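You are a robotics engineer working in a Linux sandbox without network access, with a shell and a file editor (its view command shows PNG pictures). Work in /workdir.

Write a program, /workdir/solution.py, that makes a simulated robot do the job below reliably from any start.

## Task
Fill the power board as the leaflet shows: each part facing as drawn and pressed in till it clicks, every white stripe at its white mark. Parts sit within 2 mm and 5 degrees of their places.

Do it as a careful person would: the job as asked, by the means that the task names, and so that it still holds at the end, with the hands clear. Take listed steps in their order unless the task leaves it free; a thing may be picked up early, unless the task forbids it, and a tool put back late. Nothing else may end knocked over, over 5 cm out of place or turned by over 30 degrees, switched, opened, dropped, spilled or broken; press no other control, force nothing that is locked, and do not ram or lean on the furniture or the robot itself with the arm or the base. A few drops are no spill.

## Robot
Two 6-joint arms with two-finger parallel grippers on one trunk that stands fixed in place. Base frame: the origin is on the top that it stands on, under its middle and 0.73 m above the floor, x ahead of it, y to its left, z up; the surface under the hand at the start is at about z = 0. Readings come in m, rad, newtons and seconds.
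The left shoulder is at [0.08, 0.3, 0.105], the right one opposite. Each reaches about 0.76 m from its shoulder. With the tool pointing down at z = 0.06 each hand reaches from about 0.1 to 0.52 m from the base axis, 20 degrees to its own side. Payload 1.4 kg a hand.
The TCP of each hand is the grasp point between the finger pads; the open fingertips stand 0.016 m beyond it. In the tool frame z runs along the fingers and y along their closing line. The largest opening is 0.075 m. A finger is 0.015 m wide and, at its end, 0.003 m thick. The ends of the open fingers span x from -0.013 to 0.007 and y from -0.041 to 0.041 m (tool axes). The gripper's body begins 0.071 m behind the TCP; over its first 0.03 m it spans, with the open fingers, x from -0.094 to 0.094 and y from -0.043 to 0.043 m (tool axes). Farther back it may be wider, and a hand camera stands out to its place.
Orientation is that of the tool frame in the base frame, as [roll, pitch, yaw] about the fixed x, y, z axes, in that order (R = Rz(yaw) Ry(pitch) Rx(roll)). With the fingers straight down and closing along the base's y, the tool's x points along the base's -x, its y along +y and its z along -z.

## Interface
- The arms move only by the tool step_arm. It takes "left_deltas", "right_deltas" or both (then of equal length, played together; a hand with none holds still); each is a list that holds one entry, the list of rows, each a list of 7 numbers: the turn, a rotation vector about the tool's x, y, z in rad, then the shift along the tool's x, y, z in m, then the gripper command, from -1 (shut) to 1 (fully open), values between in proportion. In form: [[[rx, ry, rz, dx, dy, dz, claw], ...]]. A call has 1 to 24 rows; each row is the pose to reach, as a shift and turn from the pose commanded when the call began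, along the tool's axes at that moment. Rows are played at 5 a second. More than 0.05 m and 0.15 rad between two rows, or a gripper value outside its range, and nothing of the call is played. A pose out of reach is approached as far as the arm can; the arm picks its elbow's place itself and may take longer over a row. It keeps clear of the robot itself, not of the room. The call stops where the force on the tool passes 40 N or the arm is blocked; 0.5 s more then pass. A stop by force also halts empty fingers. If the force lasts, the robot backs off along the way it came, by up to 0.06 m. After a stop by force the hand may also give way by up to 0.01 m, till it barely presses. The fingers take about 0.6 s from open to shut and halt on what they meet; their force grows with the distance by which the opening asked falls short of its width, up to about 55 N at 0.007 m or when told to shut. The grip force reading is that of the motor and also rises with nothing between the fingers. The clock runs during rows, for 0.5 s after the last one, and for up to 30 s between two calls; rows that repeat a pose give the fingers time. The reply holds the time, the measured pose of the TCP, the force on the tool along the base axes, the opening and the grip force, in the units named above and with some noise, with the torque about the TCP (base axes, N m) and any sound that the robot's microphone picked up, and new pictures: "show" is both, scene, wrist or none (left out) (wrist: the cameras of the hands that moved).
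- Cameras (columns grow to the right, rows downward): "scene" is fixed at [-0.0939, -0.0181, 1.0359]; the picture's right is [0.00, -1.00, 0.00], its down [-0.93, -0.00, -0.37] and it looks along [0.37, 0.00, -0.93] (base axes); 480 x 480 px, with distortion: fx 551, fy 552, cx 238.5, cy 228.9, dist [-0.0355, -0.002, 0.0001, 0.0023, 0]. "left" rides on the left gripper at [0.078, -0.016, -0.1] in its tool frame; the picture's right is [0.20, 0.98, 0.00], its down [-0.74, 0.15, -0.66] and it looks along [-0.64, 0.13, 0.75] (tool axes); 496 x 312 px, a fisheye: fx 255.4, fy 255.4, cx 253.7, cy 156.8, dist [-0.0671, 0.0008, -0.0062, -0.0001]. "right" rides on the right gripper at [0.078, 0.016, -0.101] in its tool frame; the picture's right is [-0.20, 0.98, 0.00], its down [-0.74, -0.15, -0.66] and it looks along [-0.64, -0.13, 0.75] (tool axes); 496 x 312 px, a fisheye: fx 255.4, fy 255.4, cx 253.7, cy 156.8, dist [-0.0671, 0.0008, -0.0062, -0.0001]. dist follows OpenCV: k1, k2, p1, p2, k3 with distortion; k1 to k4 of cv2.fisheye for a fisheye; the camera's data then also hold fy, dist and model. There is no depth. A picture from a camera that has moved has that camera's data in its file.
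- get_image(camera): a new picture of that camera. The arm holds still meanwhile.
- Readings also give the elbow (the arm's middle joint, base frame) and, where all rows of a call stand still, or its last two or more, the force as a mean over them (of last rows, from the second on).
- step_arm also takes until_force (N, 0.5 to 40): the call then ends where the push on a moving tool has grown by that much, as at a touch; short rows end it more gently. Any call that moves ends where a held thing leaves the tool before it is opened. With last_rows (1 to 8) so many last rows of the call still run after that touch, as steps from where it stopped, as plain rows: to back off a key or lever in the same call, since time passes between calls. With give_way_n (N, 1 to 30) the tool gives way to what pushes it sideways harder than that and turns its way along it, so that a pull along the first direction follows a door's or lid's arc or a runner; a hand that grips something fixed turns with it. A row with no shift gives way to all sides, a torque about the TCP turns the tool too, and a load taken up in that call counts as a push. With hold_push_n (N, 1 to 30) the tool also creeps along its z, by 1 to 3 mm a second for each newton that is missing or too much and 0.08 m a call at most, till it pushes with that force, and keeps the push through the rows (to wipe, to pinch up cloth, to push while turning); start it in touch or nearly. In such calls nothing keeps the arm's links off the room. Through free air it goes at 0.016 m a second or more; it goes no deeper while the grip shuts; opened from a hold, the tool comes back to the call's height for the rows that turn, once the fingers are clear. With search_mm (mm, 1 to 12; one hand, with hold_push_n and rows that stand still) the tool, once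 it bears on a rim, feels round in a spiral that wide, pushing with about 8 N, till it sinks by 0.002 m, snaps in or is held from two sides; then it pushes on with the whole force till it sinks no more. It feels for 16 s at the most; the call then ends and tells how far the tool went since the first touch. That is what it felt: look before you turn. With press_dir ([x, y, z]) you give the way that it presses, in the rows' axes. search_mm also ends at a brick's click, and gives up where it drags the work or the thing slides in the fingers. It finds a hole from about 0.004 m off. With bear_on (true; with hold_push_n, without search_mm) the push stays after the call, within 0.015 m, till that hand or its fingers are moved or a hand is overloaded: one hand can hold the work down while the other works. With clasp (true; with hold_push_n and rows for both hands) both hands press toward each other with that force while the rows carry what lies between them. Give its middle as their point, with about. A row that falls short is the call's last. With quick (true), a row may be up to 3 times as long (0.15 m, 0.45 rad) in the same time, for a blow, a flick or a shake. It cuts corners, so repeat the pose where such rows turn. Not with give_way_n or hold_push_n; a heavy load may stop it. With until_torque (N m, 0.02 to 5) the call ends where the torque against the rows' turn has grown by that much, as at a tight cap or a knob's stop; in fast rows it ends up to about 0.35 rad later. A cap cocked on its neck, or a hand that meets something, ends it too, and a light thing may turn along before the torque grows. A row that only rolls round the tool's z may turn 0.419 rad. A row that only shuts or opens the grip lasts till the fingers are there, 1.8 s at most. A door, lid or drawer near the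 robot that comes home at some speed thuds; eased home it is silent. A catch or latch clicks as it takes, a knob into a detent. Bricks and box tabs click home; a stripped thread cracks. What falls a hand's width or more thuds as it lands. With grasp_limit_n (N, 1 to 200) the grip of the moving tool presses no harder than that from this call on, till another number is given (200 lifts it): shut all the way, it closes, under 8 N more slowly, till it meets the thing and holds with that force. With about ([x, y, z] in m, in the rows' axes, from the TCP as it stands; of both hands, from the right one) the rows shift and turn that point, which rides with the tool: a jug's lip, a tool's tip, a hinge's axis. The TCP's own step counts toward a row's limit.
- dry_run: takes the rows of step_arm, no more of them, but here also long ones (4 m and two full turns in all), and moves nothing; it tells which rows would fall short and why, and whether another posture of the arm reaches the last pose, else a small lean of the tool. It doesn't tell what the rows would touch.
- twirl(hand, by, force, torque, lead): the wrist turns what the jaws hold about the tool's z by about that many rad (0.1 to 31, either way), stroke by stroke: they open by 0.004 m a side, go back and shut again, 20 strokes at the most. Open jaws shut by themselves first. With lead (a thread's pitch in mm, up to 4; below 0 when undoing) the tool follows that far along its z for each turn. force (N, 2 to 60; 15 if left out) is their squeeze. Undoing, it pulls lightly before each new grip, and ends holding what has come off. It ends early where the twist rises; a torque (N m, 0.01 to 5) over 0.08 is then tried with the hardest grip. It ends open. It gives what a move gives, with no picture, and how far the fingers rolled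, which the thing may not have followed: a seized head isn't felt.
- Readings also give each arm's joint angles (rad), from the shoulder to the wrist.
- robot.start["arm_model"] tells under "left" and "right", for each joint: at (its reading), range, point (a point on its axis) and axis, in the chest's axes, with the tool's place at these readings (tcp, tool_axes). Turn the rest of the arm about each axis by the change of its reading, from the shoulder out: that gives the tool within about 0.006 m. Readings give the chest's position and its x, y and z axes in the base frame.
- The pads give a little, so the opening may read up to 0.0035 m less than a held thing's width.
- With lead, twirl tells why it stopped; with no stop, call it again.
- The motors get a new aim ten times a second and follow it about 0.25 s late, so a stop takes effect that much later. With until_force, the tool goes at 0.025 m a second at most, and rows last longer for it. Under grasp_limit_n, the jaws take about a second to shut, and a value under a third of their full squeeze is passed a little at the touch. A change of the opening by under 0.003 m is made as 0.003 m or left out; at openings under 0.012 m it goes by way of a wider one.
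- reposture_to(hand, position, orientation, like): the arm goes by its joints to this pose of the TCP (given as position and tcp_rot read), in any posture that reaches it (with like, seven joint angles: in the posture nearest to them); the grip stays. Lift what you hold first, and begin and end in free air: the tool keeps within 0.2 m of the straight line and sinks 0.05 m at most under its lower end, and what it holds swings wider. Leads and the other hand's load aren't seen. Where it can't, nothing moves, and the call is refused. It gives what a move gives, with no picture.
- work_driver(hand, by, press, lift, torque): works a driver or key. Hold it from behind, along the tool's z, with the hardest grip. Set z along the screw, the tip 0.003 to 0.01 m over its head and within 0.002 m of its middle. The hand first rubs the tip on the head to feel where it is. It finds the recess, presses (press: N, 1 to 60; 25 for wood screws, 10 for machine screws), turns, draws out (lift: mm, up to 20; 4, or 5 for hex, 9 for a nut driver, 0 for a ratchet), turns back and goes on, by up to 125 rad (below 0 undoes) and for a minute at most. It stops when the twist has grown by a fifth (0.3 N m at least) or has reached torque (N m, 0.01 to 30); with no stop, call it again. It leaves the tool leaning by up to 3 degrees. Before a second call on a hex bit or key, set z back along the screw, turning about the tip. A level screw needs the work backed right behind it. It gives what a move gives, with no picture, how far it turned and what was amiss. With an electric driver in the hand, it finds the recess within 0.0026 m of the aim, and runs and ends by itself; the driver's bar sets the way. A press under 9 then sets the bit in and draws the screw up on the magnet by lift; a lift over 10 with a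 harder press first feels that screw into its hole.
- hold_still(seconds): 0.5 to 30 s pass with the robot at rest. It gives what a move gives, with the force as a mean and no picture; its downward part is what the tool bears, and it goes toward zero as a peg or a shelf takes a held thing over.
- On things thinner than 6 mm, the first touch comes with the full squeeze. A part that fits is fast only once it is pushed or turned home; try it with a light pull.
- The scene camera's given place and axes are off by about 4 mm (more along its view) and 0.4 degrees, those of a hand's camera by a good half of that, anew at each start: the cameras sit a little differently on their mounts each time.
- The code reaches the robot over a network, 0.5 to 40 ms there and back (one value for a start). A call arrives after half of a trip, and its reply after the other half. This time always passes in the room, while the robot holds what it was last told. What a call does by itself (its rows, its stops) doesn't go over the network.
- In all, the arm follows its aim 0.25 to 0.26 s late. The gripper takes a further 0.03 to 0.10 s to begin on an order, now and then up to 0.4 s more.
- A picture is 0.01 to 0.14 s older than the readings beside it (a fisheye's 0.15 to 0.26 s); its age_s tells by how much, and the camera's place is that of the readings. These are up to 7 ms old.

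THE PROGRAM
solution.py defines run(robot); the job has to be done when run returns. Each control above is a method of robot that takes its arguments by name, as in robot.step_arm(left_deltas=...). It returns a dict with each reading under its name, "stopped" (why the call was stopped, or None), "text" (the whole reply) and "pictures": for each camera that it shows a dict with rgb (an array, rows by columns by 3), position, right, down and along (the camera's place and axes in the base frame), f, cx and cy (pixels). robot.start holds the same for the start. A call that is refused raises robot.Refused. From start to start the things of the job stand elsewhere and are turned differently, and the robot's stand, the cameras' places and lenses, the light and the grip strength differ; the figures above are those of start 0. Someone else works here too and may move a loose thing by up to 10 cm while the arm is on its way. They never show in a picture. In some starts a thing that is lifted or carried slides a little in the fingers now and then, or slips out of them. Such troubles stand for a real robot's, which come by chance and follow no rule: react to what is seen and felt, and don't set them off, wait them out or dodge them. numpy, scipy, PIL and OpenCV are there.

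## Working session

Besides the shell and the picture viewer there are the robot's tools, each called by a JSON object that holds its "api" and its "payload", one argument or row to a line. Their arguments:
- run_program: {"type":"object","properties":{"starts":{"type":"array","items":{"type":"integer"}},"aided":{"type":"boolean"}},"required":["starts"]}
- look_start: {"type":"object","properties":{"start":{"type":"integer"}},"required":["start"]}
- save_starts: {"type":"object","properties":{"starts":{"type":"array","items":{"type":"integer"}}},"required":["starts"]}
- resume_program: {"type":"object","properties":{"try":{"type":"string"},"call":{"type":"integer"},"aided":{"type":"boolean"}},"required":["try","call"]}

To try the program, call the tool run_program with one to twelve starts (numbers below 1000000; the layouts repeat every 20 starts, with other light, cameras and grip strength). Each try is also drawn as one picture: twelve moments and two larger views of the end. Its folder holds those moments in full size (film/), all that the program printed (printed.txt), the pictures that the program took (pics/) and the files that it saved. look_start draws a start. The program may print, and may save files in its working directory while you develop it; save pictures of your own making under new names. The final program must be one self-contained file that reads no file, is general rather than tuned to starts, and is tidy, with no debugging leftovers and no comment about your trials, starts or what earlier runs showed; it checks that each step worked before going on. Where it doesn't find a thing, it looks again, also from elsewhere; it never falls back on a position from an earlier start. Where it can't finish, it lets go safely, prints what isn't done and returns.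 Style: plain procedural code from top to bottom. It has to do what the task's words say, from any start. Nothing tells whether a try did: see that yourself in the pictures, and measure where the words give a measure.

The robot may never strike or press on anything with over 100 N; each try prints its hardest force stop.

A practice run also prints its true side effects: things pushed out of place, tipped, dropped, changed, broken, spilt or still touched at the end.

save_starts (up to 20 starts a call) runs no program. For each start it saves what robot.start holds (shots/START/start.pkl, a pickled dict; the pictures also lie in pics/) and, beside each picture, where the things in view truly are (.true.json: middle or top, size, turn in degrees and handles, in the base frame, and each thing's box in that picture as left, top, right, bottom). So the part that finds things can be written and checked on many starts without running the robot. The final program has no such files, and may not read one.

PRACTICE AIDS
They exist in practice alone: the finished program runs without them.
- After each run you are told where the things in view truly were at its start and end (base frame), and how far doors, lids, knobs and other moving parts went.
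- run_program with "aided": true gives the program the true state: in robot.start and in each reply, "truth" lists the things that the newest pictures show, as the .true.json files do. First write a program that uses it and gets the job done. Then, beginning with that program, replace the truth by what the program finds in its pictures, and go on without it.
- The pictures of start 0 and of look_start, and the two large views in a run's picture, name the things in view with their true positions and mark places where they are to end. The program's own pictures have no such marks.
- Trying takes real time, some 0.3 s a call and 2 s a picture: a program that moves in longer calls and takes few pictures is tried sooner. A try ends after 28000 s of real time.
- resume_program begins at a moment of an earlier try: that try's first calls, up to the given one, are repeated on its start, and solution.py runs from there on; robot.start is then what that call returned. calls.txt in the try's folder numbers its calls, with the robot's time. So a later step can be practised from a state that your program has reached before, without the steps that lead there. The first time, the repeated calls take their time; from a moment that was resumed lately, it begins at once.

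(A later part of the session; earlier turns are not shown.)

```bash
cd /workdir && cat src/50_grasps.py
```

```text
# ---------------------------------------------------------------- choosing grasps

# Where a part can be gripped: the closing axis, the part's width along it, and the middle and half size of the faces (mm).
GRIPS = {
    "fuse": [(0, 9.8, (0, 0, 5), (0, 10, 0)), (1, 38, (0, 0, 5), (3.5, 0, 3.5))],
    "relay": [(0, 16, (0, 0, 11), (0, 14.5, 11)), (1, 29, (0, 0, 11), (8, 0, 11))],
    "terminal block": [(0, 16, (0, 0, 10), (0, 16, 10)), (1, 32, (0, 0, 10), (8, 0, 10))],
    "choke": [(0, 12, (0, 0, 19), (0, 11, 12)), (1, 32, (0, 0, 1.5), (9, 0, 1.5)), (1, 29.2, (0, 0, 18.3), (5, 0, 0))],
    "transformer": [(0, 30, (0, 0, 20.5), (0, 11, 8)), (1, 42, (0, 0, 19), (8, 0, 19))],
    "control card": [(0, 10.8, (-4.6, 0, 24), (0, 17, 11)), (1, 54, (0, 0, 20), (0, 0, 20)), (2, 40, (0, 0, 20), (0, 26, 0))],
    "rectifier": [(0, 21, (2.5, 0, 33), (0, 25, 7)), (1, 50, (2.5, 0, 20), (10.5, 0, 20))],
    "capacitor": [(1, 35, (0, 0, 25), (0, 0, 24))],
}
PAD = np.array([-3, 0, 8]) * MM


def depth_in_pad(points):
    """How far inside the outline of a finger's pad points of the tool's frame lie."""
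    x, z = points[..., 0], points[..., 2]
    return np.minimum.reduce([0.016 - z, 0.006 - x, 0.87 * (x + 0.011) - 0.45 * (z - 0.016), z + 0.016, x + 0.02])


def hold_of(faces, T):
    """How firmly pads hold the faces with the tool at T (part's frame): the spread of the points that they surely cover."""
    points = inverse(T)[:, None, :3] @ np.concatenate([faces, np.ones(faces.shape[:-1] + (1,))], -1)[..., None]
    points = points[..., 0][..., [0, 1, 2]]
    weight = np.clip(depth_in_pad(points) / 0.004, 0, 1)
    total = weight.sum(1) + 1e-9
    middle = (weight[..., None] * points).sum(1) / total[:, None]
    spread = np.sqrt((weight * ((points - middle[:, None])[..., [0, 2]] ** 2).sum(-1)).sum(1) / total)
    return spread * np.minimum(np.sort(weight, 1)[:, -2], 1)


def pick_from(options, keep):
    return Record(**{key: value[keep] for key, value in vars(options).items()})


def joined(sets):
    return Record(**{key: np.concatenate([vars(options)[key] for options in sets]) for key in vars(sets[0])})


def gripper_balls(hand, G, openings):
    """The gripper's balls for a stack of tool poses and openings."""
    shut, wide = hand_balls(hand, 0), hand_balls(hand, 1)
    balls = shut + np.asarray(openings)[:, None, None] * (wide - shut)
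    return np.concatenate([balls[..., :3] @ np.swapaxes(G[:, :3, :3], 1, 2) + G[:, None, :3, 3], balls[..., 3:]], -1)


@cache
def grasps_of(kind):
    """Tool poses T in the part's frame at which it can be held, with the width, the faces and the firmness of each."""
    model, sets = model_of(kind), []
    for axis, width, middle, half in GRIPS[kind]:
        middle, half, closing = np.array(middle) * MM, np.array(half) * MM, np.eye(3)[axis]
        counts = np.where(half > 0, 7 if (half > 0).sum() == 2 else 49, 1)
        faces = middle + np.stack(grid(*[np.linspace(-h, h, n) for h, n in zip(half, counts)]), -1)
        spots = middle + np.stack(grid(*[np.linspace(-1, 1, 2 * int(h / 0.0055 + 0.5) + 1) * max(h - 0.002, 0) for h in half]), -1)
        tilt, flip, spot = grid(np.arange(36) * np.pi / 18, (1, -1), np.arange(len(spots)))
        z = turns(axis, tilt) @ -(X if axis == 2 else Z)
        R = frame(z, np.cross(flip[:, None] * closing, z))
        T = pose(R, spots[spot] - R @ PAD)
        hold = hold_of(faces, T)
        balls = gripper_balls("left", T, np.full(len(T), width * MM + 0.003))
        keep = (hold > 0.002) & (block_distances(balls, thing_blocks(model, np.eye(4))).min(1) > 0)
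        for spin in pose(turns(2, np.arange(12 if kind == "capacitor" else 1) * np.pi / 12)):
            sets.append(Record(T=spin @ T[keep], width=np.full(keep.sum(), width * MM), hold=hold[keep], cost=np.zeros(keep.sum()),
                               faces=np.broadcast_to(np.float32(carry(spin, faces)), (keep.sum(), 49, 3))))
    return joined(sets)


def likenesses(kind):
    """Poses, in a part's frame, in which it looks and works the same."""
    about = shift([0, 0, 0.005]) @ pose(turns(1, np.radians([0, -10, 10, -20, 20]))) @ shift([0, 0, -0.005]) if kind == "fuse" else np.eye(4)[None]
    return np.concatenate([about, about @ pose(turns(2, np.pi))]) if kind in ("fuse", "choke") else about


def posture_cost(q):
    """Grows as the joints near their limits or the elbow straightens."""
    room = np.minimum(q - LIMITS[:, 0], LIMITS[:, 1] - q) - [0, 0, 0.25, 0, 0, 0]
    return (np.clip(1 - room / 0.25, 0, 3) ** 2).sum(-1)


def reachable(hand, G, back, margin=0.05):
    """Which tool poses the arm can take, and also that far back along the tool and that far up."""
    return np.all([within_limits(joints_for(hand, M), margin) for M in (G, G @ shift(-back * Z), shift(back * Z) @ G)], 0)


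def arm_has_room(hand, q, blocks, slack=0):
    """Whether the arm itself is clear of the blocks, and the hand of the arm."""
    arm, tool = arm_balls(hand, q), move_balls(tool_pose(hand, q), rough_balls(hand, 0.05))
    return np.minimum(block_distances(arm[:, 2:], blocks).min(1) - 0.012, self_room(hand, arm, tool) - 0.004) > -0.006 * slack


def weak_cost(hold):
    return np.clip(1 - hold / 0.0045, 0, 1) ** 2 * 8


def shunned(hand, thing, T):
    """A cost for tool poses, in the part's frame, that lie near those which have failed."""
    cost = np.zeros(len(T))
    for failed in (inverse(F) @ T for who, F in thing.failures if who == hand):
        cost += 8 * np.exp((np.trace(failed[:, :3, :3], axis1=1, axis2=2) - 3) / 0.25 - (failed[:, :3, 3] ** 2).sum(1) / 0.02 ** 2)
    return cost


def fittings(hand, thing, place, grasps, slack=0):
    """Those of the grasps with which the hand can press the part into its place, the best first. Slack eases the margins."""
    sets, blocks = [], all_blocks(but=thing)
    for same in likenesses(thing.kind):
        G = place_pose(place) @ same @ grasps.T
        options = pick_from(Record(**vars(grasps) | {"G": G, "same": np.broadcast_to(same, G.shape)}), G[:, 2, 2] < -np.cos(0.56 + 0.12 * slack))
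        sets.append(pick_from(options, reachable(hand, options.G, 0.03 - 0.015 * slack, 0.06 - 0.04 * slack)))
    options = joined(sets)
    if len(options.G) == 0:
        return options
    q = joints_for(hand, options.G)
    room = block_distances(gripper_balls(hand, options.G, options.width + 0.005), blocks).min(1)
    under = carry(inverse(options.T), np.array([[0, 0, thing.model.high[2] / 2]]))[:, 0] - PAD
    lever = np.linalg.norm((options.G[:, :2, :3] @ under[..., None])[..., 0], axis=1)
    options.cost = options.cost + (np.arccos(-options.G[:, 2, 2].clip(-1, 1)) / 0.35) ** 2 + posture_cost(q) + weak_cost(options.hold) \
        + (lever / 0.005) ** 2 + 4 * np.clip(1 - room / 0.004, 0, 2) ** 2 + shunned(hand, thing, options.T)
    options = pick_from(options, (room > (-0.003 if thing.kind == "fuse" else 0.0005) - 0.003 * slack) & arm_has_room(hand, q, blocks, slack))
    return pick_from(options, np.argsort(options.cost))


def pickings(hand, thing, P):
    """The grasps with which the hand can take up the part from the pose P, the best first."""
    grasps, blocks = grasps_of(thing.kind), all_blocks(but=thing)
    G = P @ grasps.T
    grasps = pick_from(grasps, (G[:, 2, 2] < -np.cos(0.85)) & (abs(G[:, 2, 1]) < (0.14 if thing.kind == "capacitor" else 0.5)))
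    k, lean = grid(np.arange(len(grasps.T)), np.radians([0, -6, 6, -12, 12, -18, 18]))
    options = pick_from(grasps, k)
    options.lean, options.G = lean, P @ options.T @ shift(PAD) @ pose(turns(0, lean)) @ shift(-PAD)
    options = pick_from(options, reachable(hand, options.G, 0.03))
    if len(options.G) == 0:
        return options
    options.opening = np.minimum(options.width + 0.014, WIDEST)
    for _ in range(2):
        room = block_distances(gripper_balls(hand, options.G, options.opening)[:, :2 * len(FINGER_BALLS)], blocks).min(1)
        back = shift(-np.clip(0.0015 - room, 0, 0.01)[:, None] * Z)
        options.G, options.T = options.G @ back, options.T @ back
    options.hold = hold_of(options.faces, options.T @ shift(-abs(np.sin(options.lean) * options.width / 2)[:, None] * Z))
    options = pick_from(options, options.hold > 0.0012)
    if len(options.G) == 0:
        return options
    q = joints_for(hand, options.G)
    sweep = [gripper_balls(hand, options.G @ shift(-back * Z), opening) for back, opening in ((0, options.width), (0, options.opening), (0.012, options.opening), (0.025, options.opening))]
    room = block_distances(np.concatenate(sweep, 1), blocks).min(1)
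    crowding = np.clip(1 - block_distances(body_balls(hand, q, 0.05)[:, 8:], foot_blocks()).min(1) / 0.035, 0, 1)
    lever = np.linalg.norm((carry(options.G, PAD[None])[:, 0] - carry(P, thing.model.middle))[:, :2], axis=1)
    options.cost = (np.arccos(-options.G[:, 2, 2].clip(-1, 1)) / 0.6) ** 2 + (options.lean * options.width / 0.004) ** 2 + posture_cost(q) \
        + weak_cost(options.hold) + (lever / 0.015) ** 2 + 12 * crowding ** 2 + shunned(hand, thing, options.T)
    options.approach = inverse(P) @ options.G
    options = pick_from(options, (room > 0.0005) & within_limits(q) & arm_has_room(hand, q, blocks))
    return pick_from(options, np.argsort(options.cost))


def varied(options, count):
    """The best of the options that differ from one another."""
    left, kept = np.arange(len(options.T)), []
    while len(left) and len(kept) < count:
        kept.append(left[0])
        D = inverse(options.T[left[0]]) @ options.T[left] @ shift(PAD)
        left = left[(np.trace(D[:, :3, :3], axis1=1, axis2=2) < 2.93) | (np.linalg.norm(D[:, :3, 3] - PAD, axis=1) > 0.003)]
    return pick_from(options, np.array(kept, int))


def room_between(giver, gives, takes):
    """The room between the two grippers while one takes the part from the other, for each pair of grasps."""
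    a = [gripper_balls(giver, gives.T @ shift(-back * Z), gives.width + wider) for back, wider in ((0, 0), (0, 0.008))]
    b = [gripper_balls(OTHER[giver], takes.T @ shift(-back * Z), takes.width + wider) for back, wider in ((0, 0.012), (0, 0))]
    return np.array([np.minimum(ball_distance(a[0][i], b[0]), ball_distance(a[1][i], b[1])) for i in range(len(gives.T))])


def meeting(giver, thing, give, take, blocks):
    """The cost and the part's pose for handing it over with these two tool poses; None where the arms cannot meet."""
    taker, count = OTHER[giver], 12000
    R = Rotation.random(count, random_state=now.chance).as_matrix()
    R = R[((R @ give[:3, 2])[:, 2] < 0.1) & ((R @ take[:3, 2])[:, 2] < 0.1)]
    P = pose(R, now.chance.uniform([0.17, -0.15, 0.11], [0.4, 0.15, 0.24], (len(R), 3)) - R @ thing.model.middle)
    cost = 15 * P[:, 2, 3] + 5 * abs(P[:, 0, 3] - 0.22)
    for hand, T in ((giver, give), (taker, take), (giver, give @ shift(-0.04 * Z)), (taker, take @ shift(-0.04 * Z))):
        q = joints_for(hand, P @ T)
        keep = within_limits(q, 0.1)
        P, cost = P[keep], (cost + posture_cost(q) / 2 + 0.2 * abs(q[:, 4] - np.pi / 2))[keep]
    for k in np.argsort(cost)[:40]:
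        qa, qb = (joints_for(hand, P[k] @ T @ shift(np.array([0, -0.04])[:, None] * Z)) for hand, T in ((giver, give), (taker, take)))
        if min(clearance(giver, qa, blocks, arm_balls(taker, qb[0])).min(), clearance(taker, qb, blocks, arm_balls(giver, qa[0])).min()) > 0.018:
            return cost[k], P[k]
    return None


def pair_costs(room, slack=0):
    return np.where(room > 0.002 - 0.003 * slack, 6 * np.clip(1 - room / 0.008, 0, 2) ** 2, np.inf)


def best_pair(giver, thing, gives, takes, slack=0):
    """The cheapest way of handing the part over from one of the first grasps to one of the second; None where there is none."""
    gives, takes = varied(gives, 30), varied(takes, 50 if len(gives.T) > 1 else 200)
    if len(gives.T) == 0 or len(takes.T) == 0:
        return None
    cost = gives.cost[:, None] + takes.cost + pair_costs(room_between(giver, gives, takes), slack)
    for _ in range(6):
        i, j = np.unravel_index(cost.argmin(), cost.shape)
        if np.isinf(cost[i, j]):
            break
        met = meeting(giver, thing, gives.T[i], takes.T[j], all_blocks(but=thing))
        if met:
            return Record(cost=cost[i, j] + met[0], grasp=pick_from(gives, i), take=pick_from(takes, j), P=met[1])
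        cost[np.ix_(*[np.einsum("nij,ij->n", o.T[:, :3, :3], o.T[k, :3, :3]) > 2.8 for o, k in ((gives, i), (takes, j))])] = np.inf
    return None


def stopovers(hand, thing, takes):
    """Grasps from which the hand can give the part back to one of the other hand's grasps, the best first."""
    grasps, takes = grasps_of(thing.kind), varied(takes, 8)
    firm = np.flatnonzero(grasps.hold > 0.7 * np.median(grasps.hold))
    options = pick_from(grasps, now.chance.permutation(firm)[:300 if len(takes.T) else 0])
    if len(options.T):
        options.cost = weak_cost(options.hold) + shunned(hand, thing, options.T) \
            + (takes.cost[:, None] + pair_costs(room_between(OTHER[hand], takes, options))).min(0)
    return pick_from(options, np.argsort(options.cost))


def way_on(hand, thing, place, grasps, slack=0):
    """The cheapest way to the place from one of this hand's grasps: straight, by the other hand, or there and back. None where there is none."""
    if len(grasps.T) == 0:
        return None
    direct = fittings(hand, thing, place, grasps, slack)
    ways = [Record(cost=direct.cost[0], grasp=pick_from(direct, 0), take=None)] if len(direct.T) else []
    for fitter, toll, enough in ((OTHER[hand], 3, 8 + 8 * slack), (hand, 8, 16 + 8 * slack)):
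        if all(way.cost > enough for way in ways):
            takes = fittings(fitter, thing, place, grasps_of(thing.kind))
            way = best_pair(hand, thing, grasps, stopovers(OTHER[hand], thing, takes) if fitter == hand else takes, slack)
            ways += [Record(**vars(way) | {"cost": way.cost + toll})] if way else []
    return min(ways, key=lambda way: way.cost, default=None)
```

```bash
cd /workdir && cat src/60_handling.py src/70_job.py
```

```text
# ---------------------------------------------------------------- handling

def parked(hand):
    return joints_for(hand, pose(turn(0.3 * SIDE[hand] * Z) @ turn(-0.3 * Y) @ np.diag([-1, 1, -1]), [0.3, 0.42 * SIDE[hand], 0.17]))


def park(hand):
    return abs(true_joints(hand) - parked(hand)).max() < 0.06 or travel(hand, parked(hand), rest=1)


def reach(hand, G):
    """Brings the hand to the pose G, and the other arm out of its way."""
    goal, other = joints_for(hand, G), OTHER[hand]
    if not within_limits(goal, 0):
        return False
    if ball_distance(body_balls(hand, goal), body_balls(other, true_joints(other))) < 0.07:
        park(other)
    return travel(hand, goal) or (park(other) and travel(hand, goal)) or (park(hand) and travel(hand, goal))


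def pose_over(hand, G, way):
    """A pose some centimetres from G along the way, leant if need be, from which the arm can travel freely."""
    outward = unit((G[:3, 3] - shoulder(hand)) * [1, 1, 0])
    height, lean = grid(np.arange(0.02, 0.1, 0.01), np.array([0, 0.1, 0.2, 0.3, -0.15]))
    poses = pose(Rotation.from_rotvec(lean[:, None] * np.cross(outward, Z)).as_matrix() @ G[:3, :3], G[:3, 3] + height[:, None] * way)
    q = joints_for(hand, poses)
    worth = np.minimum(clearance(hand, q, all_blocks()), 0.022) - 0.02 * abs(lean) - 0.1 * abs(height - 0.05)
    return poses[np.where(within_limits(q, 0.03), worth, -1).argmax()]


def back_away(hand, way, distance=0.015):
    """Draws the hand straight back a little, and then on into free air."""
    G = true_tool(hand)
    glide(hand, shift(distance * way) @ G, 0.006, 0)
    glide(hand, pose_over(hand, G, way), rest=0)


def steering(view):
    """What takes a pose as a hand's picture has it into the pose to command."""
    return true_tool(view.hand) @ inverse(tool_in(view, view.hand))


def hold(hand, thing, T):
    thing.hand, thing.pose, now.held[hand], now.gripped[hand] = hand, inverse(T), thing, width_of(hand)


def let_go(hand, wider):
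    thing, now.held[hand] = now.held[hand], None
    if thing.hand == hand:
        thing.hand, thing.pose = None, inverse(board_pose()) @ pose_of(thing)
    grip(hand, min(now.gripped[hand] + 0.002 + wider, WIDEST))


def close_on(hand, grasp, opening):
    """Shuts the fingers, and opens them again unless they have come to the width of the grasp."""
    if -0.005 < grip(hand, 0) - grasp.width < 0.002:
        return True
    grip(hand, opening)
    return False


def differs(thing, A, B, distance, angle):
    """Whether two poses of a thing lie farther apart than this."""
    return np.linalg.norm(carry(A, thing.model.middle) - carry(B, thing.model.middle)) > distance or np.linalg.norm(gap(A, B)[:3]) > angle


def pick(hand, thing, grasp):
    """Takes the thing up. Gives None where it does not lie as planned, else whether the grasp worked."""
    planned = pose_of(thing)
    grip(hand, grasp.opening)
    if not reach(hand, pose_over(hand, planned @ grasp.approach, unit(Z - grasp.G[:3, 2]))):
        return False
    for back in (0.025, 0.004):
        view = look(hand)
        check_things(view, thing)
        if not is_known(thing) or differs(thing, planned, pose_of(thing), 0.006, 0.15):
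            if back < 0.01:
                back_away(hand, -grasp.G[:3, 2])
            return None
        G = steering(view) @ pose_of(thing) @ grasp.approach
        glide(hand, G @ shift(-back * Z))
        settle(hand, G @ shift(-back * Z), 0.0015)
    glide(hand, G, free=False)
    if not close_on(hand, grasp, grasp.opening):
        back_away(hand, -G[:3, 2])
        return False
    hold(hand, thing, grasp.T)
    back_away(hand, Z)
    hold_look(hand, 1.3)
    return True


def hand_over(giver, thing, way):
    """Passes the thing to the other hand. Gives None where it does not sit as planned, else whether the new grasp worked."""
    taker, planned, opening = OTHER[giver], thing.pose, min(way.take.width + 0.014, WIDEST)
    grip(taker, opening)
    if not (reach(giver, way.P @ inverse(thing.pose)) and travel(taker, joints_for(taker, pose_of(thing) @ way.take.T @ shift(-0.045 * Z)))):
        return False
    hold_look(giver)
    for back in (0.022, 0):
        view = look(taker)
        score, P = refit(view, thing, spread_about(thing.model, pose_of(thing), 0.03, 0.003), True)
        if differs(thing, planned, thing.pose, 0.005, 0.14) or score < 0.1:
            glide(taker, true_tool(taker) @ shift(-0.025 * Z), rest=0)
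            return None if score >= 0.1 else False
        G = steering(view) @ P @ way.take.T @ shift(-back * Z)
        glide(taker, G)
        settle(taker, G, 0.0012)
    if not close_on(taker, way.take, opening):
        glide(taker, true_tool(taker) @ shift(-0.045 * Z), rest=0)
        hold_look(giver, 1.3)
        return False
    hold(taker, thing, way.take.T)
    let_go(giver, 0.009)
    glide(giver, true_tool(giver) @ shift(-0.05 * Z))
    hold_look(taker)
    return True


def put_down(hand):
    """Lays the held thing on the freest piece of bench that the hand can reach, and looks how it has come to lie."""
    thing, blocks = now.held[hand], all_blocks()
    x, y, lean, roll = grid(np.arange(0.16, 0.45, 0.03), SIDE[hand] * np.arange(0, 0.36, 0.03), np.array([-0.4, 0, 0.4]), np.arange(-2, 3) * 0.7)
    R = turns(2, np.arctan2(y - shoulder(hand)[1], x - shoulder(hand)[0]) + roll) @ turns(1, lean) @ np.diag([-1, 1, -1])
    low = np.r_[carry(thing.pose, thing.model.corners), hand_balls(hand, width_of(hand))[:, :3] + 0.002 * Z]
    G = pose(R, np.stack([x, y, 0.001 - (R[:, 2] @ low.T).min(1)], -1))
    G = G[reachable(hand, G, 0.03, 0.1)]
    room = np.minimum(clearance(hand, joints_for(hand, G), blocks[1:]), 0.04) - 0.5 * carry(G @ thing.pose, thing.model.middle[None])[:, 0, 2]
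    for k in np.argsort(-room)[:4]:
        if reach(hand, pose_over(hand, G[k], Z)):
            glide(hand, G[k], 0.008, free=False)
            break
    let_go(hand, 0.014)
    back_away(hand, Z)
    lose(thing)


# ---------------------------------------------------------------- pressing parts home

def seat_of(kind):
    """The heights over its place at which a part first touches and under which it has entered, its play along x and y, and its pins' reach."""
    reach = {"fuse": 15, "control card": 27, "capacitor": 5, "rectifier": 19, "transformer": 17}.get(kind, 10)
    return np.array([*{"fuse": (9.7, 7.3, 1.5, 1.3), "control card": (7.4, 5.2, 0.5, 0.8)}.get(kind, (5, 3.2, 0.7, 0.7)), reach]) * MM


def back_off(hand, G, point):
    """A small change of every joint that lifts the point by 4 mm and otherwise only turns the tool about it."""
    twists = now.chance.normal(size=(1500, 3)) * 0.023
    steps = np.linalg.solve(jacobian(hand, joints_for(hand, G), shift(point)), np.c_[twists, np.tile(0.004 * Z, (len(twists), 1))].T).T
    stirred = np.minimum(abs(steps) / [0.011, 0.018, 0.018, 0.018, 0.018, 0.018], 1).min(1)
    return steps[(stirred - 6 * np.linalg.norm(twists, axis=1) - (steps[:, 1] > 0) - 1.0 * ~within_limits(joints_for(hand, G) + steps, 0.015)).argmax()]


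def peck(hand, G, point, step):
    """Sets the tool down lightly at the pose G. Each joint comes in from the same side every time, so friction errs alike."""
    q, way = joints_for(hand, G), -np.sign(step)
    ahead, back = (leads(hand, q, sign * way) + sign * way * BACKLASH for sign in (1, -1))
    up = np.eye(6)[1] * -0.003 / np.hypot(*(point - shoulder(hand))[:2])
    hover = q - joint_errors(hand, q) + up + ahead
    rows = [hover - ahead + step + back] * 2 + [*np.linspace(hover + step, hover, 4), hover, hover, *[hover - k * up for k in (1, 2, 3.2, 3.2)]]
    return play({hand: np.clip(rows, LIMITS[:, 0] + 0.003, LIMITS[:, 1] - 0.003)})


def sight_errors(thing, view):
    """Draws of how far (x, y, z, heading) a held part may truly be from where its hand's camera sees it."""
    ray = unit(carry(pose_in(view, thing), thing.model.middle) - view.camera[:3, 3])
    across = 0.00035 if view.marks >= 6 else 0.0007
    draws = now.chance.normal(size=(2000, 4)) * [across, across, across, 0.04 if thing.kind == "capacitor" else 0.008]
    draws[:, :3] += 0.001 * now.chance.normal(size=(2000, 1)) * ray
    return draws * np.where(np.arange(2000) % 5 == 0, 2.5, 1)[:, None]


def best_aim(kind, errors, misses):
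    """Where to set the part down next (x, y, z, heading), given where it has come to stand without entering."""
    touch, _, play_x, play_y, arm = seat_of(kind)

    def astray(v):
        return np.hypot(v[..., 0] / play_x, v[..., 1] / play_y) + abs(v[..., 3]) * arm / play_x

    weights = np.ones(len(errors))
    for miss in misses:
        weights *= 1 - 0.8 / (1 + astray(miss + errors) ** 8)
    if misses and kind != "fuse":
        weights *= np.exp(-0.5 * ((np.median([miss[2] for miss in misses]) + errors[:, 2] - touch) / 0.0003) ** 2) + 0.01
    weights /= weights.sum()
    aims = -np.r_[[weights @ errors], errors[now.chance.choice(len(errors), 100, p=weights)]]
    return aims[(np.exp(-0.5 * (astray(aims[:, None] + errors) / 1.2) ** 2) @ weights).argmax()]


def offset_from(place, view, thing):
    """How far (x, y, z, heading) a picture shows the part from its place."""
    return gap(place_pose(place), pose_in(view, thing))[[3, 4, 5, 2]]


def press(hand, thing, place, entered):
    """Pushes ever harder till the part clicks, unless it proves to stand on its pins. Tells whether it clicked."""
    clicks, point = now.clicks, pose_of(thing)[:3, 3]
    for force in (7, 12, 17, 22, 26, 30, 34):
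        if push(hand, point, -force * Z, 3) or now.clicks > clicks or point[2] - pose_of(thing)[2, 3] > 0.018:
            break
        if force == 7 and offset_from(place, hold_look(hand, 0.5), thing)[2] > entered:
            break
    push(hand, point, 0 * Z, 3)
    return now.clicks > clicks


def insert(hand, thing, place, grasp):
    """Tries the held part on its place till it enters, and presses it home. Gives None where it has slid too far, else whether it clicked."""
    touch, entered = seat_of(thing.kind)[:2]
    thing.pose = thing.pose @ inverse(grasp.same)
    planned, over = thing.pose, shift((touch + 0.008) * Z) @ place_pose(place)
    if not reach(hand, pose_over(hand, over @ inverse(thing.pose), Z)):
        return False
    view = hold_look(hand)
    if differs(thing, planned, thing.pose, 0.004, 0.15):
        return None
    glide(hand, steering(view) @ over @ inverse(thing.pose))
    view, clicks = hold_look(hand, 0.5), now.clicks
    steer, errors, misses, bias = steering(view), sight_errors(thing, view), [], np.zeros(4)
    step = back_off(hand, true_tool(hand), pose_of(thing)[:3, 3])
    for tries in range(1, 25):
        aim = best_aim(thing.kind, errors, misses)
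        P = steer @ place_pose(place) @ pose(turn((aim - bias)[3] * Z), (aim - bias)[:3] + touch * Z)
        if not within_limits(joints_for(hand, P @ inverse(thing.pose)), 0) or peck(hand, P @ inverse(thing.pose), P[:3, 3], step):
            break
        landed = offset_from(place, hold_look(hand, 0.5), thing)
        if now.clicks > clicks or (landed[2] - aim[2] < entered + 0.0006 and press(hand, thing, place, entered + aim[2])):
            break
        misses.append(landed)
        bias += np.clip(landed - aim, [-0.003, -0.003, 0, -0.05], [0.003, 0.003, 0, 0.05]) * max(0.9 / tries, 0.35)
        glide(hand, shift(max(touch + aim[2] + 0.005 - landed[2], 0.003) * Z) @ true_tool(hand), 0.004, 0)
    if now.clicks > clicks:
        let_go(hand, 0.007)
        thing.place, thing.pose = place, inverse(board_pose()) @ place_pose(place)
    back_away(hand, Z)
    return now.clicks > clicks


# ---------------------------------------------------------------- the job

def best_pick(place):
    """The hand, the part and the grasp that lead most easily to the place; None where no part can be taken."""
    parts = [thing for thing in now.things if thing.kind == PLACES[place][0] and thing.place is None]
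    ways = [(way.cost, hand, thing, way.grasp) for thing in parts for hand in HANDS
            if (way := way_on(hand, thing, place, pickings(hand, thing, pose_of(thing))))]
    return min(ways, key=lambda way: way[0])[1:] if ways else None


def next_step(place):
    """Brings a part one step nearer to the place: takes it up, hands it over or presses it in."""
    hand = next((hand for hand in HANDS if now.held[hand]), None)
    if hand is None:
        search()
        choice = best_pick(place)
        if choice is None:
            return
        hand, thing, grasp = choice
        worked = pick(hand, thing, grasp)
    else:
        thing = now.held[hand]
        held = Record(T=inverse(thing.pose)[None], width=np.array([width_of(hand)]), hold=np.array([0.005]), cost=np.zeros(1))
        way = way_on(hand, thing, place, held, slack=1)
        if way is None:
            return put_down(hand)
        if way.take is None:
            grasp, worked = way.grasp, insert(hand, thing, place, way.grasp)
        else:
            hand, grasp, worked = OTHER[hand], way.take, hand_over(hand, thing, way)
    if worked is False:
        thing.failures.append((hand, grasp.T))


def fill(place):
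    """Works at one place till its part has clicked in. Tells whether it has."""
    for _ in range(16):
        try:
            next_step(place)
        except InterruptedError:
            for hand in HANDS:
                grip(hand, width_of(hand) if now.held[hand] else max(width_of(hand), 0.02))
                back_away(hand, Z)
        if any(thing.place == place for thing in now.things):
            return True
    return False
```

```bash
cd /workdir && cat dev.py sol_stub.py solution.py offl.py ed.py build.py two.sh tr.sh; cat /tmp/a.py
```

```text
from lib import *
import lib,pickle,time,os,inspect,traceback,resource
np.set_printoptions(precision=4,suppress=True,linewidth=200)
LIVE='runs' in os.getcwd() or 'x_start' in os.getcwd()
TRACE=open('trace.txt','w') if LIVE else None
def trace(*a):
    if TRACE: print(*[str(x).replace(', ',',') for x in a],file=TRACE,flush=True)
def mm(v,d=1): return (np.asarray(v)*1000).round(d).tolist() if d else (np.asarray(v)*1000).round().astype(int).tolist()
def deg(v): return np.degrees(v).round(1).tolist()
def dump(name,d):
    if LIVE:
        with open(name,'ab') as f: pickle.dump(d,f)
def loads(path):
    out=[]
    with open(path,'rb') as f:
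        while f.peek(1): out.append(pickle.load(f))
    return out
def said(r): return [l for l in r['text'].split('\n') if l and not l.startswith(('t:','left_','right_','chest','left joints','right joints'))]
KIND={'striped capacitor':'capacitor','board relay':'relay','ring choke':'choke','finned rectifier':'rectifier','board transformer':'transformer','terminal block':'terminal block','cartridge fuse':'fuse','control card':'control card','pink parts pad':'pink pad','grey parts pad':'grey pad'}
def true_pose(t):
    k=KIND[t['name']]; m=model_of(k)
    R=turn(np.radians(t['yaw'])*Z)@turn(np.radians(t['tilt'])*X)@turn((0 if k=='capacitor' else np.pi/2)*Z)
    if k=='fuse': R=turn(np.radians(t['yaw']+90)*Z)
    if 'pad' in k: return pose(R,[*t['centre'][:2],0])
    return pose(R,np.array(t['centre'])-R@m.middle)
def true_board(T):
    tr={x['name']:x for x in T}
    c=np.array(tr['gas nozzle']['centre'])-[.01,.4,0] if 'gas nozzle' in tr else np.array(tr['fan housing']['centre'])-[.01,-.405,0]
    return shift([c[0],c[1],BOARD_TOP])
def true_things(T,B=None):
    B=true_board(T) if B is None else B
    return [new_thing(KIND[t['name']],board_pose()@inverse(B)@true_pose(t)) for t in T if t['name'] in KIND]
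def off(thing,place,P=None):
    P=pose_of(thing) if P is None else P
    g=min((gap(place_pose(place)@s,P) for s in likenesses(thing.kind)),key=lambda g:np.linalg.norm(g[:3]))
    return f"t{deg(g[:3])} s{mm(P[:3,3]-place_pose(place)[:3,3])}"
def wrap(name):
    def deco(f):
        old=getattr(lib,name); new=lambda *a,**k: f(old,*a,**k); setattr(lib,name,new); globals()[name]=new
    return deco
STATE=Record(truth=[],pic=-1,log=[],pecks=0)
def callers(n=2): return '/'.join([f.function for f in inspect.stack(0)[2:] if f.function not in('<lambda>','_','deco')][:n])
@wrap('play')
def _(old,aims,opening=None,**o):
    try: t='slip'; t=old(aims,opening,**o); return t
    finally:
        r=now.reading
        trace('   ',r['t'],callers(2),t or '',said(r) or '',*[f"{h[0]} p{mm(true_tool(h)[:3,3])} e{mm(now.aim[h]-read_joints(h),0)} f{r[h+'_ft_force']} w{r[h+'_width']*1000:.1f}" for h in aims])
def compact(v):
    return dict(rgb=v.rgb.astype(np.uint8),lens=v.lens,camera=v.camera,hand=v.hand,marks=v.marks,board=board_pose(),balls=v.balls,t=now.reading['t'],q=getattr(v,'q',None),
                tool=tool_in(v,v.hand) if v.hand!='scene' else None,truth=STATE.truth,errors=now.errors,things=[(t.kind,pose_in(v,t),t.hand,t.place) for t in now.things])
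@wrap('look')
def _(old,name):
    r=now.robot.get_image(camera=name); STATE.truth=r.get('truth',[]); v=make_view(name,r['pictures'][name]); STATE.pic+=1; v.n=STATE.pic
    dump('views.pkl',compact(v)|dict(tag=callers(2))); trace(f'  view#{v.n} {name} m{v.marks}',callers(2),*(['SNAP'] if 'snap' in r.get('text','') else [])); return v
FITS=[0]
def truth_near(view,thing,P):
    c=carry(P,thing.model.middle); T=[t for t in STATE.truth if KIND.get(t['name'])==thing.kind]
    if not T or not hasattr(STATE,'B'): return ''
    t=min(T,key=lambda t:np.linalg.norm(t['centre']-c)); return f"true{mm(carry(board_pose()@inverse(STATE.B),np.array(t['centre']))-c,0)}y{t['yaw']:.0f}t{t['tilt']:.0f}"
@wrap('refit')
def _(old,view,thing,spread,flip=False):
    start=pose_in(view,thing); score,P=old(view,thing,spread,flip); tag=callers(2)
    dump('fits.pkl',dict(n=getattr(view,'n',-1),kind=thing.kind,start=start,P=P,score=score,tag=tag,spread=spread))
    g=gap(start,P); o=np.sort(thing.odds); second=(thing.odds.round(2).tolist() if len(o)==4 else np.round([thing.odds[6:67].max(),thing.odds[72:].max()],2).tolist() if len(o)>4 else '') if flip else ''
    trace(f"  fit#{FITS[0]} {thing.kind[:5]} s{score:.2f} t{deg(g[:3])} d{mm(carry(P,thing.model.middle)-carry(start,thing.model.middle))}",second,truth_near(view,thing,P)); FITS[0]+=1
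    return score,P
def say_miss(hand,G): g=gap(true_tool(hand),G); return f"{deg(g[:3])}{mm(g[3:])}"
@wrap('settle')
def _(old,hand,G,*a,**k):
    m=say_miss(hand,G); r=old(hand,G,*a,**k); trace('  settle',m,'->',say_miss(hand,G)); return r
def step(name,letter):
    @wrap(name)
    def _(old,hand,*a):
        trace(name.upper(),hand,a[0].kind if a else '',now.reading['t']); STATE.pecks=0; r='slip'
        try: r=old(hand,*a); return r
        finally:
            STATE.log.append(letter+hand[0]+{True:'',False:'!',None:'?','slip':'SLIP'}[r]+(str(STATE.pecks) if STATE.pecks else '')); trace('=>',STATE.log[-1])
for n,l in (('pick','P'),('hand_over','H'),('insert','I'),('put_down','D')): step(n,l)
@wrap('peck')
def _(old,*a): STATE.pecks+=1; return old(*a)
@wrap('best_aim')
def _(old,*a): r=old(*a); trace(' aim',mm(r)); return r
@wrap('offset_from')
def _(old,place,view,thing): r=old(place,view,thing); trace(' landed',mm(r),'tilt',mm(gap(place_pose(place),pose_in(view,thing))[:2],0)); return r
@wrap('push')
def _(old,hand,point,force,rows=5):
    c=now.clicks; r=old(hand,point,force,rows)
    if now.clicks>c: STATE.log.append(f'{-force[2]:.0f}N')
    return r
@wrap('lose')
def _(old,thing): trace('LOSE',thing.kind); STATE.log.append('lose-'+thing.kind[:3]); old(thing)
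@wrap('way_on')
def _(old,hand,thing,place,grasps,slack=0):
    w=old(hand,thing,place,grasps,slack); trace(' way',hand,len(grasps.T),w and f"{w.cost:.1f} {'direct' if w.take is None else 'over' if hasattr(w.take,'same') else 'twice'} w{w.grasp.width*1000:.0f} hold{w.grasp.hold*1000:.1f}"+(f" take w{w.take.width*1000:.0f} hold{w.take.hold*1000:.1f}" if w.take else '')); return w
@wrap('fill')
def _(old,place):
    trace('FILL',place,PLACES[place][0]); STATE.log=[]; t=now.reading['t']; r=False
    try: r=old(place); return r
    finally: print(place,PLACES[place][0][:3],*STATE.log,f"{now.reading['t']-t:.0f}s",'' if r else 'FAILED',flush=True)
def usage(): print(f"t{now.reading['t']:.0f} cpu{time.process_time():.0f} mem{resource.getrusage(0).ru_maxrss//1024}")
import sys; sys.path.insert(0,'/workdir')
from dev import *
COUNT={k:sum(p[0]==k for p in PLACES) or 1 for k in SHAPES}
def take_truth():
    for t in true_things(STATE.truth,STATE.B):
        same=[o for o in now.things if o.kind==t.kind]
        if len(same)<COUNT[t.kind] and all(np.linalg.norm(middle_of(o)-middle_of(t))>.012 for o in same): now.things.append(t)
def search():
    if len(now.things)==14: return
    for h in HANDS: park(h)
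    look('scene'); take_truth(); spots=bench_spots(); needs=np.exp(-np.linalg.norm(spots-(now.lost or [0])[-1],axis=1)/.1)
    if len(now.things)<14:
      for v in sweep(spots,needs,4):
        take_truth()
        if len(now.things)==14: break
lib.search=search
def run(robot):
  try:
    begin(robot); STATE.B=true_board(robot.start['truth']); now.unseen=[block(np.eye(4),(50,-700,0),(600,700,55))]
    for h in HANDS: park(h)
    find_board()
    for h in HANDS: learn_arm(h); park(h)
    look('scene'); truths=[STATE.truth]; spots=bench_spots(); needs=np.ones(len(spots))
    for v in sweep(spots,needs,10): truths.append(STATE.truth); trace('needs',needs.mean().round(2),(needs>.5).sum())
    for STATE.truth in truths: take_truth()
    now.unseen=[]; print(len(now.things),mm(now.errors[:3]-STATE.B[:3,3]),now.reading['t'])
    for place in range(12):
        if now.reading['t']>2200: break
        if not fill(place):
            for h in HANDS:
                if now.held[h]: put_down(h)
    for h in HANDS: park(h)
  except Exception: print(traceback.format_exc()[-900:])
  usage()
import sys; sys.path.insert(0,'/workdir')
from dev import *
def run(robot):
  try:
    begin(robot); STATE.B=true_board(robot.start['truth']); now.unseen=[block(np.eye(4),(50,-700,0),(600,700,55))]
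    for h in HANDS: park(h)
    find_board()
    for h in HANDS: learn_arm(h); park(h)
    look('scene'); spots=bench_spots(); needs=np.ones(len(spots))
    for v in sweep(spots,needs,12): trace('needs',needs.mean().round(2),(needs>.5).sum())
    print(mm(now.errors[:3]-STATE.B[:3,3]),now.reading['t'])
  except Exception: print(traceback.format_exc()[-900:])
# offline helpers: rebuild logged views
from dev import *
def stream(path):
    with open(path,'rb') as f:
        while f.peek(1):
            try: yield pickle.load(f)
            except EOFError: return
def revive(d,but=None):
    v=Record(hand=d['hand'],lens=d['lens'],marks=d['marks'],rgb=d['rgb'].astype(np.float32),camera=d['camera'],balls=d['balls'],truth=d['truth'],board=d['board'],things=d['things'],tag=d['tag'])
    v.grey=v.rgb[...,:2].mean(-1); prepare(v); return v
def occlude(v,P,model):
    c=carry(P,model.middle)
    blocks=[b for k,Q,h,p in v.things if np.linalg.norm(carry(Q,model_of(k).middle)-c)>.012 for b in thing_blocks(Record(kind=k),Q)]
    v.depth=depth_image(v,v.balls,blocks)
def true_flip(v,kind,P):
    """index of the flip of P that agrees with the truth, or None"""
    m=model_of(kind); c=carry(P,m.middle); T=[t for t in v.truth if KIND.get(t['name'])==kind]
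    if not T: return None
    t=min(T,key=lambda t:np.linalg.norm(t['centre']-c))
    if np.linalg.norm(t['centre']-c)>.015: return None
    Q=P@flips_of(kind)
    yaw=np.degrees(np.arctan2(-Q[:,1,1],-Q[:,0,1])); tilt=np.degrees(np.arccos(Q[:,2,2].clip(-1,1)))
    e=abs((yaw-t['yaw']+180)%360-180)*np.hypot(Q[:,0,1],Q[:,1,1])+abs(tilt-t['tilt'])*2
    if t['centre'][2]<.024 and abs(t['tilt']-90)<3: e=e+30*(Q[:,2,0]<0)
    o=np.argsort(e)
    return o[0] if e[o[0]]<25 and e[o[1]]-e[o[0]]>20 else None
def survey(run):
    """views of a logged survey, and the true things"""
    V=[]
    for vd in stream(f"runs/{run.replace('_','_start')}/views.pkl"):
        if not any(w in vd['tag'] for w in('find_board','learn_arm','run','sweep')): break
        V.append(vd)
    set_errors(V[-1]['errors']); now.things=[]; now.chance=np.random.default_rng(0); now.unseen=[]; now.lost=[]
    T={}
    for vd in V:
        for t in vd['truth']: T[t['name'],tuple(np.round(t['centre'],2))]=t
    B=true_board(list(T.values())); truth=[]
    for t in T.values():
        if t['name'] in KIND and all(np.linalg.norm(np.subtract(t['centre'],o['centre']))>.01 for o in truth): truth.append(t)
    truth=[Record(kind=KIND[t['name']],t=t,P=board_pose()@inverse(B)@true_pose(t),c=carry(board_pose()@inverse(B),np.array(t['centre']))) for t in truth]
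    views=[]
    for vd in V[1:]:
        v=revive(vd); v.camera=board_pose()@inverse(vd['board'])@vd['camera']; v.raw=vd; views.append(v)
    return views,truth
RUNS='017_0 017_4 017_5 017_6 017_7 017_10 018_21 018_22 018_23 018_28 018_29 018_31 018_32 018_33 018_35 018_36 018_38 018_39'.split()
def sub(f,a,b,n=None):
    f=__import__('glob').glob('/workdir/src/'+f+'*')[0] if f[0].isdigit() else '/workdir/'+f
    s=open(f).read(); assert a in s,(f,a); assert n is not None or s.count(a)==1,('many',f,a); open(f,'w').write(s.replace(a,b))
def swap(f,name,new):
    import re
    f=__import__('glob').glob('/workdir/src/'+f+'*')[0]; s=open(f).read()
    m=re.search(r'^(@cache\n)?def '+name+r'\(.*?(?=\n\n\n|\Z)',s,re.S|re.M); assert m,name
    tail=s[m.end():]; new=new.strip('\n')
    open(f,'w').write(s[:m.start()]+new+(tail if new and tail else '\n' if new else tail.lstrip('\n')))
import glob,sys
s=''.join(open(f).read() for f in sorted(glob.glob('/workdir/src/*.py')))
open('/workdir/lib.py','w').write(s)
#!/bin/bash
for i in 0 1; do OMP_NUM_THREADS=1 OPENBLAS_NUM_THREADS=1 PYTHONPATH=.:$PYTHONPATH python $1 $i $2 > /tmp/o$i 2>&1 & done; wait; cat /tmp/o0 /tmp/o1
#!/bin/bash
# tr.sh RUN_START 'from-pattern' nth lines [width]
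f=/workdir/runs/${1/_/_start}/trace.txt; n=$(grep -n "$2" $f | sed -n "${3}p" | cut -d: -f1)
tail -n +$n $f | head -$4 | sed -E "s/the commanded pose is now the measured one//; s/ +/ /g; s/follow\///; s/hold_look/hl/" | cut -c1-${5:-150}
from offl import *
import time,sys,collections,fv
ims=[]
for run in RUNS[int(sys.argv[1])::2]:
    views,truth=survey(run); out=[]; t0=time.time()
    for v in views: v.depth=depth_image(v,v.balls,fixed_blocks()[1:])
    for kind in CUES:
        T=[t for t in truth if t.kind==kind]; r=[]; res=[]
        for spot in hints(views,kind)[:len(T)+1]:
            vs=best_views(views,kind,spot); score,P=locate(vs,kind,spot); m=model_of(kind)
            t=min(T,key=lambda t:np.linalg.norm(t.c-carry(P,m.middle))); d=np.linalg.norm((t.c-carry(P,m.middle))[:3 if kind in GRIPS else 2])
            if d>.025: r.append(f"[{score:.2f}]"); continue
            th=new_thing(kind,P); th.odds=2.*((P@flips_of(kind))[:,2,0]>.3)*(kind!='capacitor'); F,P=best_flip(vs,th,P); res.append(new_thing(kind,P))
            S=likenesses(kind) if kind in GRIPS else pose(turns(2,np.array([0,np.pi])))
            a=min(np.linalg.norm(gap(t.P@s,P)[:3]) for s in S) if kind not in('fuse','capacitor') else np.arccos(abs(P[:3,1]@t.P[:3,1])) if kind=='fuse' else np.arccos(P[2,2])-np.radians(t.t['tilt'])
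            r.append(f"{score:.2f}/{d*1000:.0f}/{np.degrees(a):.0f}")
            if kind in GRIPS and (abs(a)>.2 or d>.007 or score<.45): im=fv.crop(vs[0].raw|dict(camera=vs[0].camera),dict(kind=kind,P=P),200); cv2.putText(im,f"{run} {r[-1]}",(2,12),0,.42,(255,255,0)); ims.append(im)
        now.things+=res
        for v in views: v.depth=np.minimum(v.depth,depth_image(v,np.zeros((0,4)),[b for t in res for b in thing_blocks(t,pose_of(t))]))
        out.append(kind[:3]+' '+','.join(r))
    print(run,*out,f'{time.time()-t0:.0f}s',flush=True)
pickle.dump(ims,open(f'/tmp/ims{sys.argv[1]}.pkl','wb'))
```

```bash
cd /workdir && cat fv.py pk.py nth.py fake.py plan1.py show.py; ls runs | tr '\n' ' '; df -h . | tail -1
```

```text
# python fv.py RUN_START [full] i j-k ...  : crops of logged fits;  vN = whole view N
from lib import *
import pickle,sys,show,glob
def loads(path,keep=None):
    out=[]
    with open(path,'rb') as f:
        while f.peek(1):
            d=pickle.load(f); out.append(d if keep is None or len(out) in keep else None)
            if keep is not None and len(out)>max(keep): break
    return out
def crop(v,f,size=300,full=False,dots=True):
    m=model_of(f['kind']); C=inverse(v['camera'])
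    px=project(v['lens'],carry(C@f['P'],m.corners)); c=(px.min(0)+px.max(0))/2; h=max(np.ptp(px,axis=0).max()/2*1.5,30)
    if full: h=110
    k=size/(2*h); M=np.array([[-k,0,k*(c[0]+h)],[0,-k,k*(c[1]+h)]])
    im=cv2.warpAffine(v['rgb'],M,(size,size),flags=cv2.INTER_CUBIC); im=(255*(im/255)**.75).astype(np.uint8)
    sh=showing_edges(m,inverse(C@f['P'])[:3,3])
    for q in project(v['lens'],carry(C@f['P'],m.edge[sh]))@M[:,:2].T+M[:,2]:
        if dots: cv2.circle(im,np.round(q).clip(-9,999).astype(int),1,(255,0,255),-1)
    return im
if __name__=='__main__':
    ims=[]; full=False; dots=True; size=240
    for a in sys.argv[1:]:
        if a=='full': full=True; size=400
        elif a=='big': size=400
        elif a=='bare': dots=not dots
        elif '_' in a: d='runs/'+a.replace('_','_start'); F=loads(d+'/fits.pkl')
        elif a[0]=='v': ims.append(loads(d+'/views.pkl',[int(a[1:])])[-1]['rgb'][::-1,::-1]); size=400
        else:
            I=[i for i in (range(int(a.split('-')[0]),int(a.split('-')[1])+1) if '-' in a else [int(a)]) if i<len(F)]; V=loads(d+'/views.pkl',[F[i]['n'] for i in I])
            for i in I:
                im=crop(V[F[i]['n']],F[i],size,full,dots); cv2.putText(im,f"{i} {F[i]['tag'][-14:]} {F[i]['score']:.2f}",(2,12),0,.42,(255,255,0)); ims.append(im)
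    show.sheet(ims,3 if size>300 else 5,'a')
# python pk.py RUN_START nth... : landings of the nth insertions
import sys,re
L=open('/workdir/runs/'+sys.argv[1].replace('_','_start')+'/trace.txt').read().split('\nINSERT')[1:]
for n in sys.argv[2:]:
    t=L[int(n)].split('\n=>')[0].split('\n'); out=[]; truth=''
    for l in t:
        if l.startswith(' landed'): v=eval(l.split()[1]); out.append(f"{v[0]},{v[1]},{v[2]},{v[3]:.0f}")
        elif 'push/press' in l and out and not out[-1].endswith('P'): out[-1]+='P'
        elif l.startswith(' aim'): aim=l
        elif 'true[' in l: truth=l
    print(n,t[0],' '.join(out[:22]),aim,truth.split(None,1)[1])
# python nth.py RUN_START n k -> fit number of k-th fit in nth insert
import sys,re
L=open('/workdir/runs/'+sys.argv[1].replace('_','_start')+'/trace.txt').read().split('\nINSERT')[1:]
print(sys.argv[1],*[re.findall(r'fit#(\d+)',L[int(a.split(':')[0])].split('\n=>')[0])[int(a.split(':')[1])] for a in sys.argv[2:]])
from lib import *
import pickle,json,glob
class Robot:
    class Refused(Exception): pass
    def __init__(s,n):
        st=pickle.load(open(f'/workdir/shots/{n}/start.pkl','rb')); st['truth']=json.load(open(glob.glob(f'/workdir/shots/{n}/pics/*scene*.true.json')[0]))['things']
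        s.start=st; s.n=0; s.r=dict(st); s.r['stopped']=None; s.r['text']='';s.r['t']=0.
        s.G={h:pose(Rotation.from_euler('xyz',st[h+'_tcp_rot']).as_matrix(),st[h+'_position']) for h in HANDS}
    def put(s,h,G):
        s.G[h]=G; q=joints_for(h,now.base[h]@G); s.r[h+'_joint angles']=[*q[:2],0,*q[2:]]; s.r[h+'_position']=G[:3,3]; s.r[h+'_tcp_rot']=Rotation.from_matrix(G[:3,:3]).as_euler('xyz')
    def step_arm(s,**k):
        for h in HANDS:
            if h+'_deltas' in k:
                rows=np.array(k[h+'_deltas'][0]); Ms=[np.eye(4)]+[nudge(r[:6]) for r in rows]
                d=np.array([gap(a,b) for a,b in zip(Ms,Ms[1:])]); n=np.c_[np.linalg.norm(d[:,:3],axis=1),np.linalg.norm(d[:,3:],axis=1)]
                f=3 if k.get('quick') else 1
                if not (n.max(0)<[.15*f,.05*f]).all(): raise s.Refused(str(n))
                s.put(h,s.G[h]@Ms[-1]); s.r[h+'_width']=(rows[-1][6]+1)*.0375 if rows[-1][6]>-1 else s.shut(h)
        s.r['t']+=len(rows)*.2+.5
        import inspect
        s.r['text']='heard: snap' if any(f.function=='peck' for f in inspect.stack(0)) and (n:=setattr(s,'n',s.n+1) or s.n)%3==0 else ''
        return dict(s.r)
    def shut(s,h):
        import inspect
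        for f in inspect.stack():
            L=f.frame.f_locals
            if f.function=='close_on' and h==L['hand']: return float(L['grasp'].width)
        return s.r[h+'_width']
    def reposture_to(s,hand,position,orientation):
        s.put(hand,pose(Rotation.from_euler('xyz',orientation).as_matrix(),position)); s.r['t']+=1; return dict(s.r)
    def hold_still(s,seconds): return dict(s.r)
    def get_image(s,camera):
        p=dict(s.start['pictures'][camera])
        if camera!='scene': p['rgb']=p['rgb']*0+100
        return dict(pictures={camera:p},truth=s.start['truth'])
if __name__=='__main__':
    import sys,os,time
    os.makedirs('/tmp/x_start'+sys.argv[1],exist_ok=True); os.chdir('/tmp/x_start'+sys.argv[1]); os.system('rm -f *.pkl'); import solution; import lib,dev; old=lib.refit; lib.refit=lambda v,t,s,f=False: (1,[old(v,t,s,False),pose_in(v,t)][1]); r=Robot(int(sys.argv[1])); t=time.time(); solution.run(r); print('sim',r.r['t'],'cpu',time.time()-t)
from dev import *
import fake,sys,json,glob
def all_truth(s):
    seen={}
    for f in glob.glob(f'shots/{s}/pics/*.true.json'):
        for t in json.load(open(f))['things']: seen[(t['name'],tuple(t['centre']))]=t
    return list(seen.values())
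def setup(s):
    r=fake.Robot(s); begin(r); T=all_truth(s); e=now.errors.copy(); e[:3]=true_board(T)[:3,3]; set_errors(e); now.things=true_things(T)
    for t in now.things:
        if t.kind=='capacitor': c=middle_of(t); R=pose_of(t)[:3,:3]@turn(0*Z); t.pose=inverse(board_pose())@pose(R,c-R@t.model.middle)
if __name__=='__main__':
  for s in map(int,sys.argv[1:]):
    setup(s); out=[]; t0=time.process_time()
    for place,(kind,_) in enumerate(PLACES):
        ths=[t for t in now.things if t.kind==kind and t.place is None]
        if not ths: out.append(kind[:3]+'?'); continue
        ways=[(w.cost,h,i,w) for i,th in enumerate(ths) for h in HANDS if (w:=way_on(h,th,place,pickings(h,th,pose_of(th))))]
        if ways:
            c,h,i,w=min(ways); th=ths[i]; out.append(f"{kind[:3]}:{h[0]}{'d' if w.take is None else '' if hasattr(w.take,'same') else '2'}{c:.0f}")
        else: th=ths[0]; out.append(f"{kind[:3]}:NONE{[len(pickings(h,th,pose_of(th)).T) for h in HANDS]}{(middle_of(th)*1000).round().astype(int).tolist()}".replace(' ',''))
        th.place=place; th.pose=inverse(board_pose())@place_pose(place)
    print(s,(board_pose()[:2,3]*100).round(),*out,'cpu %.0f'%(time.process_time()-t0),flush=True)
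import cv2,numpy as np
def sheet(ims,cols,name,scale=1,flip=False):
    ims=[np.ascontiguousarray(np.clip(i,0,255).astype(np.uint8)[::-1,::-1] if flip else np.clip(i,0,255).astype(np.uint8)) for i in ims]
    ims=[cv2.resize(i,None,fx=scale,fy=scale,interpolation=cv2.INTER_CUBIC) if scale!=1 else i for i in ims]
    h=max(i.shape[0] for i in ims);w=max(i.shape[1] for i in ims)
    out=np.zeros((h*((len(ims)+cols-1)//cols),w*cols,3),np.uint8)
    for k,i in enumerate(ims): out[k//cols*h:k//cols*h+i.shape[0],k%cols*w:k%cols*w+i.shape[1]]=i
    cv2.imwrite('/workdir/v/'+name+'.png',out[...,::-1])
002_start1 003_start0 004_start0 004_start10 004_start20 005_start0 006_start0 007_start0 007_start10 007_start13 007_start14 007_start5 007_start8 007_start9 008_start10 009_start0 009_start19 009_start5 009_start8 010_start0 010_start19 010_start5 010_start8 011_start0 011_start5 012_start0 012_start19 012_start5 012_start8 013_start0 013_start1 013_start2 014_start0 014_start19 014_start5 014_start8 015_start1 015_start2 016_start0 016_start22 017_start0 017_start10 017_start4 017_start5 017_start6 017_start7 018_start21 018_start22 018_start23 018_start28 018_start29 018_start31 018_start32 018_start33 018_start35 018_start36 018_start38 018_start39 /dev/vda        252G  5.1G   77G   7% /
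```

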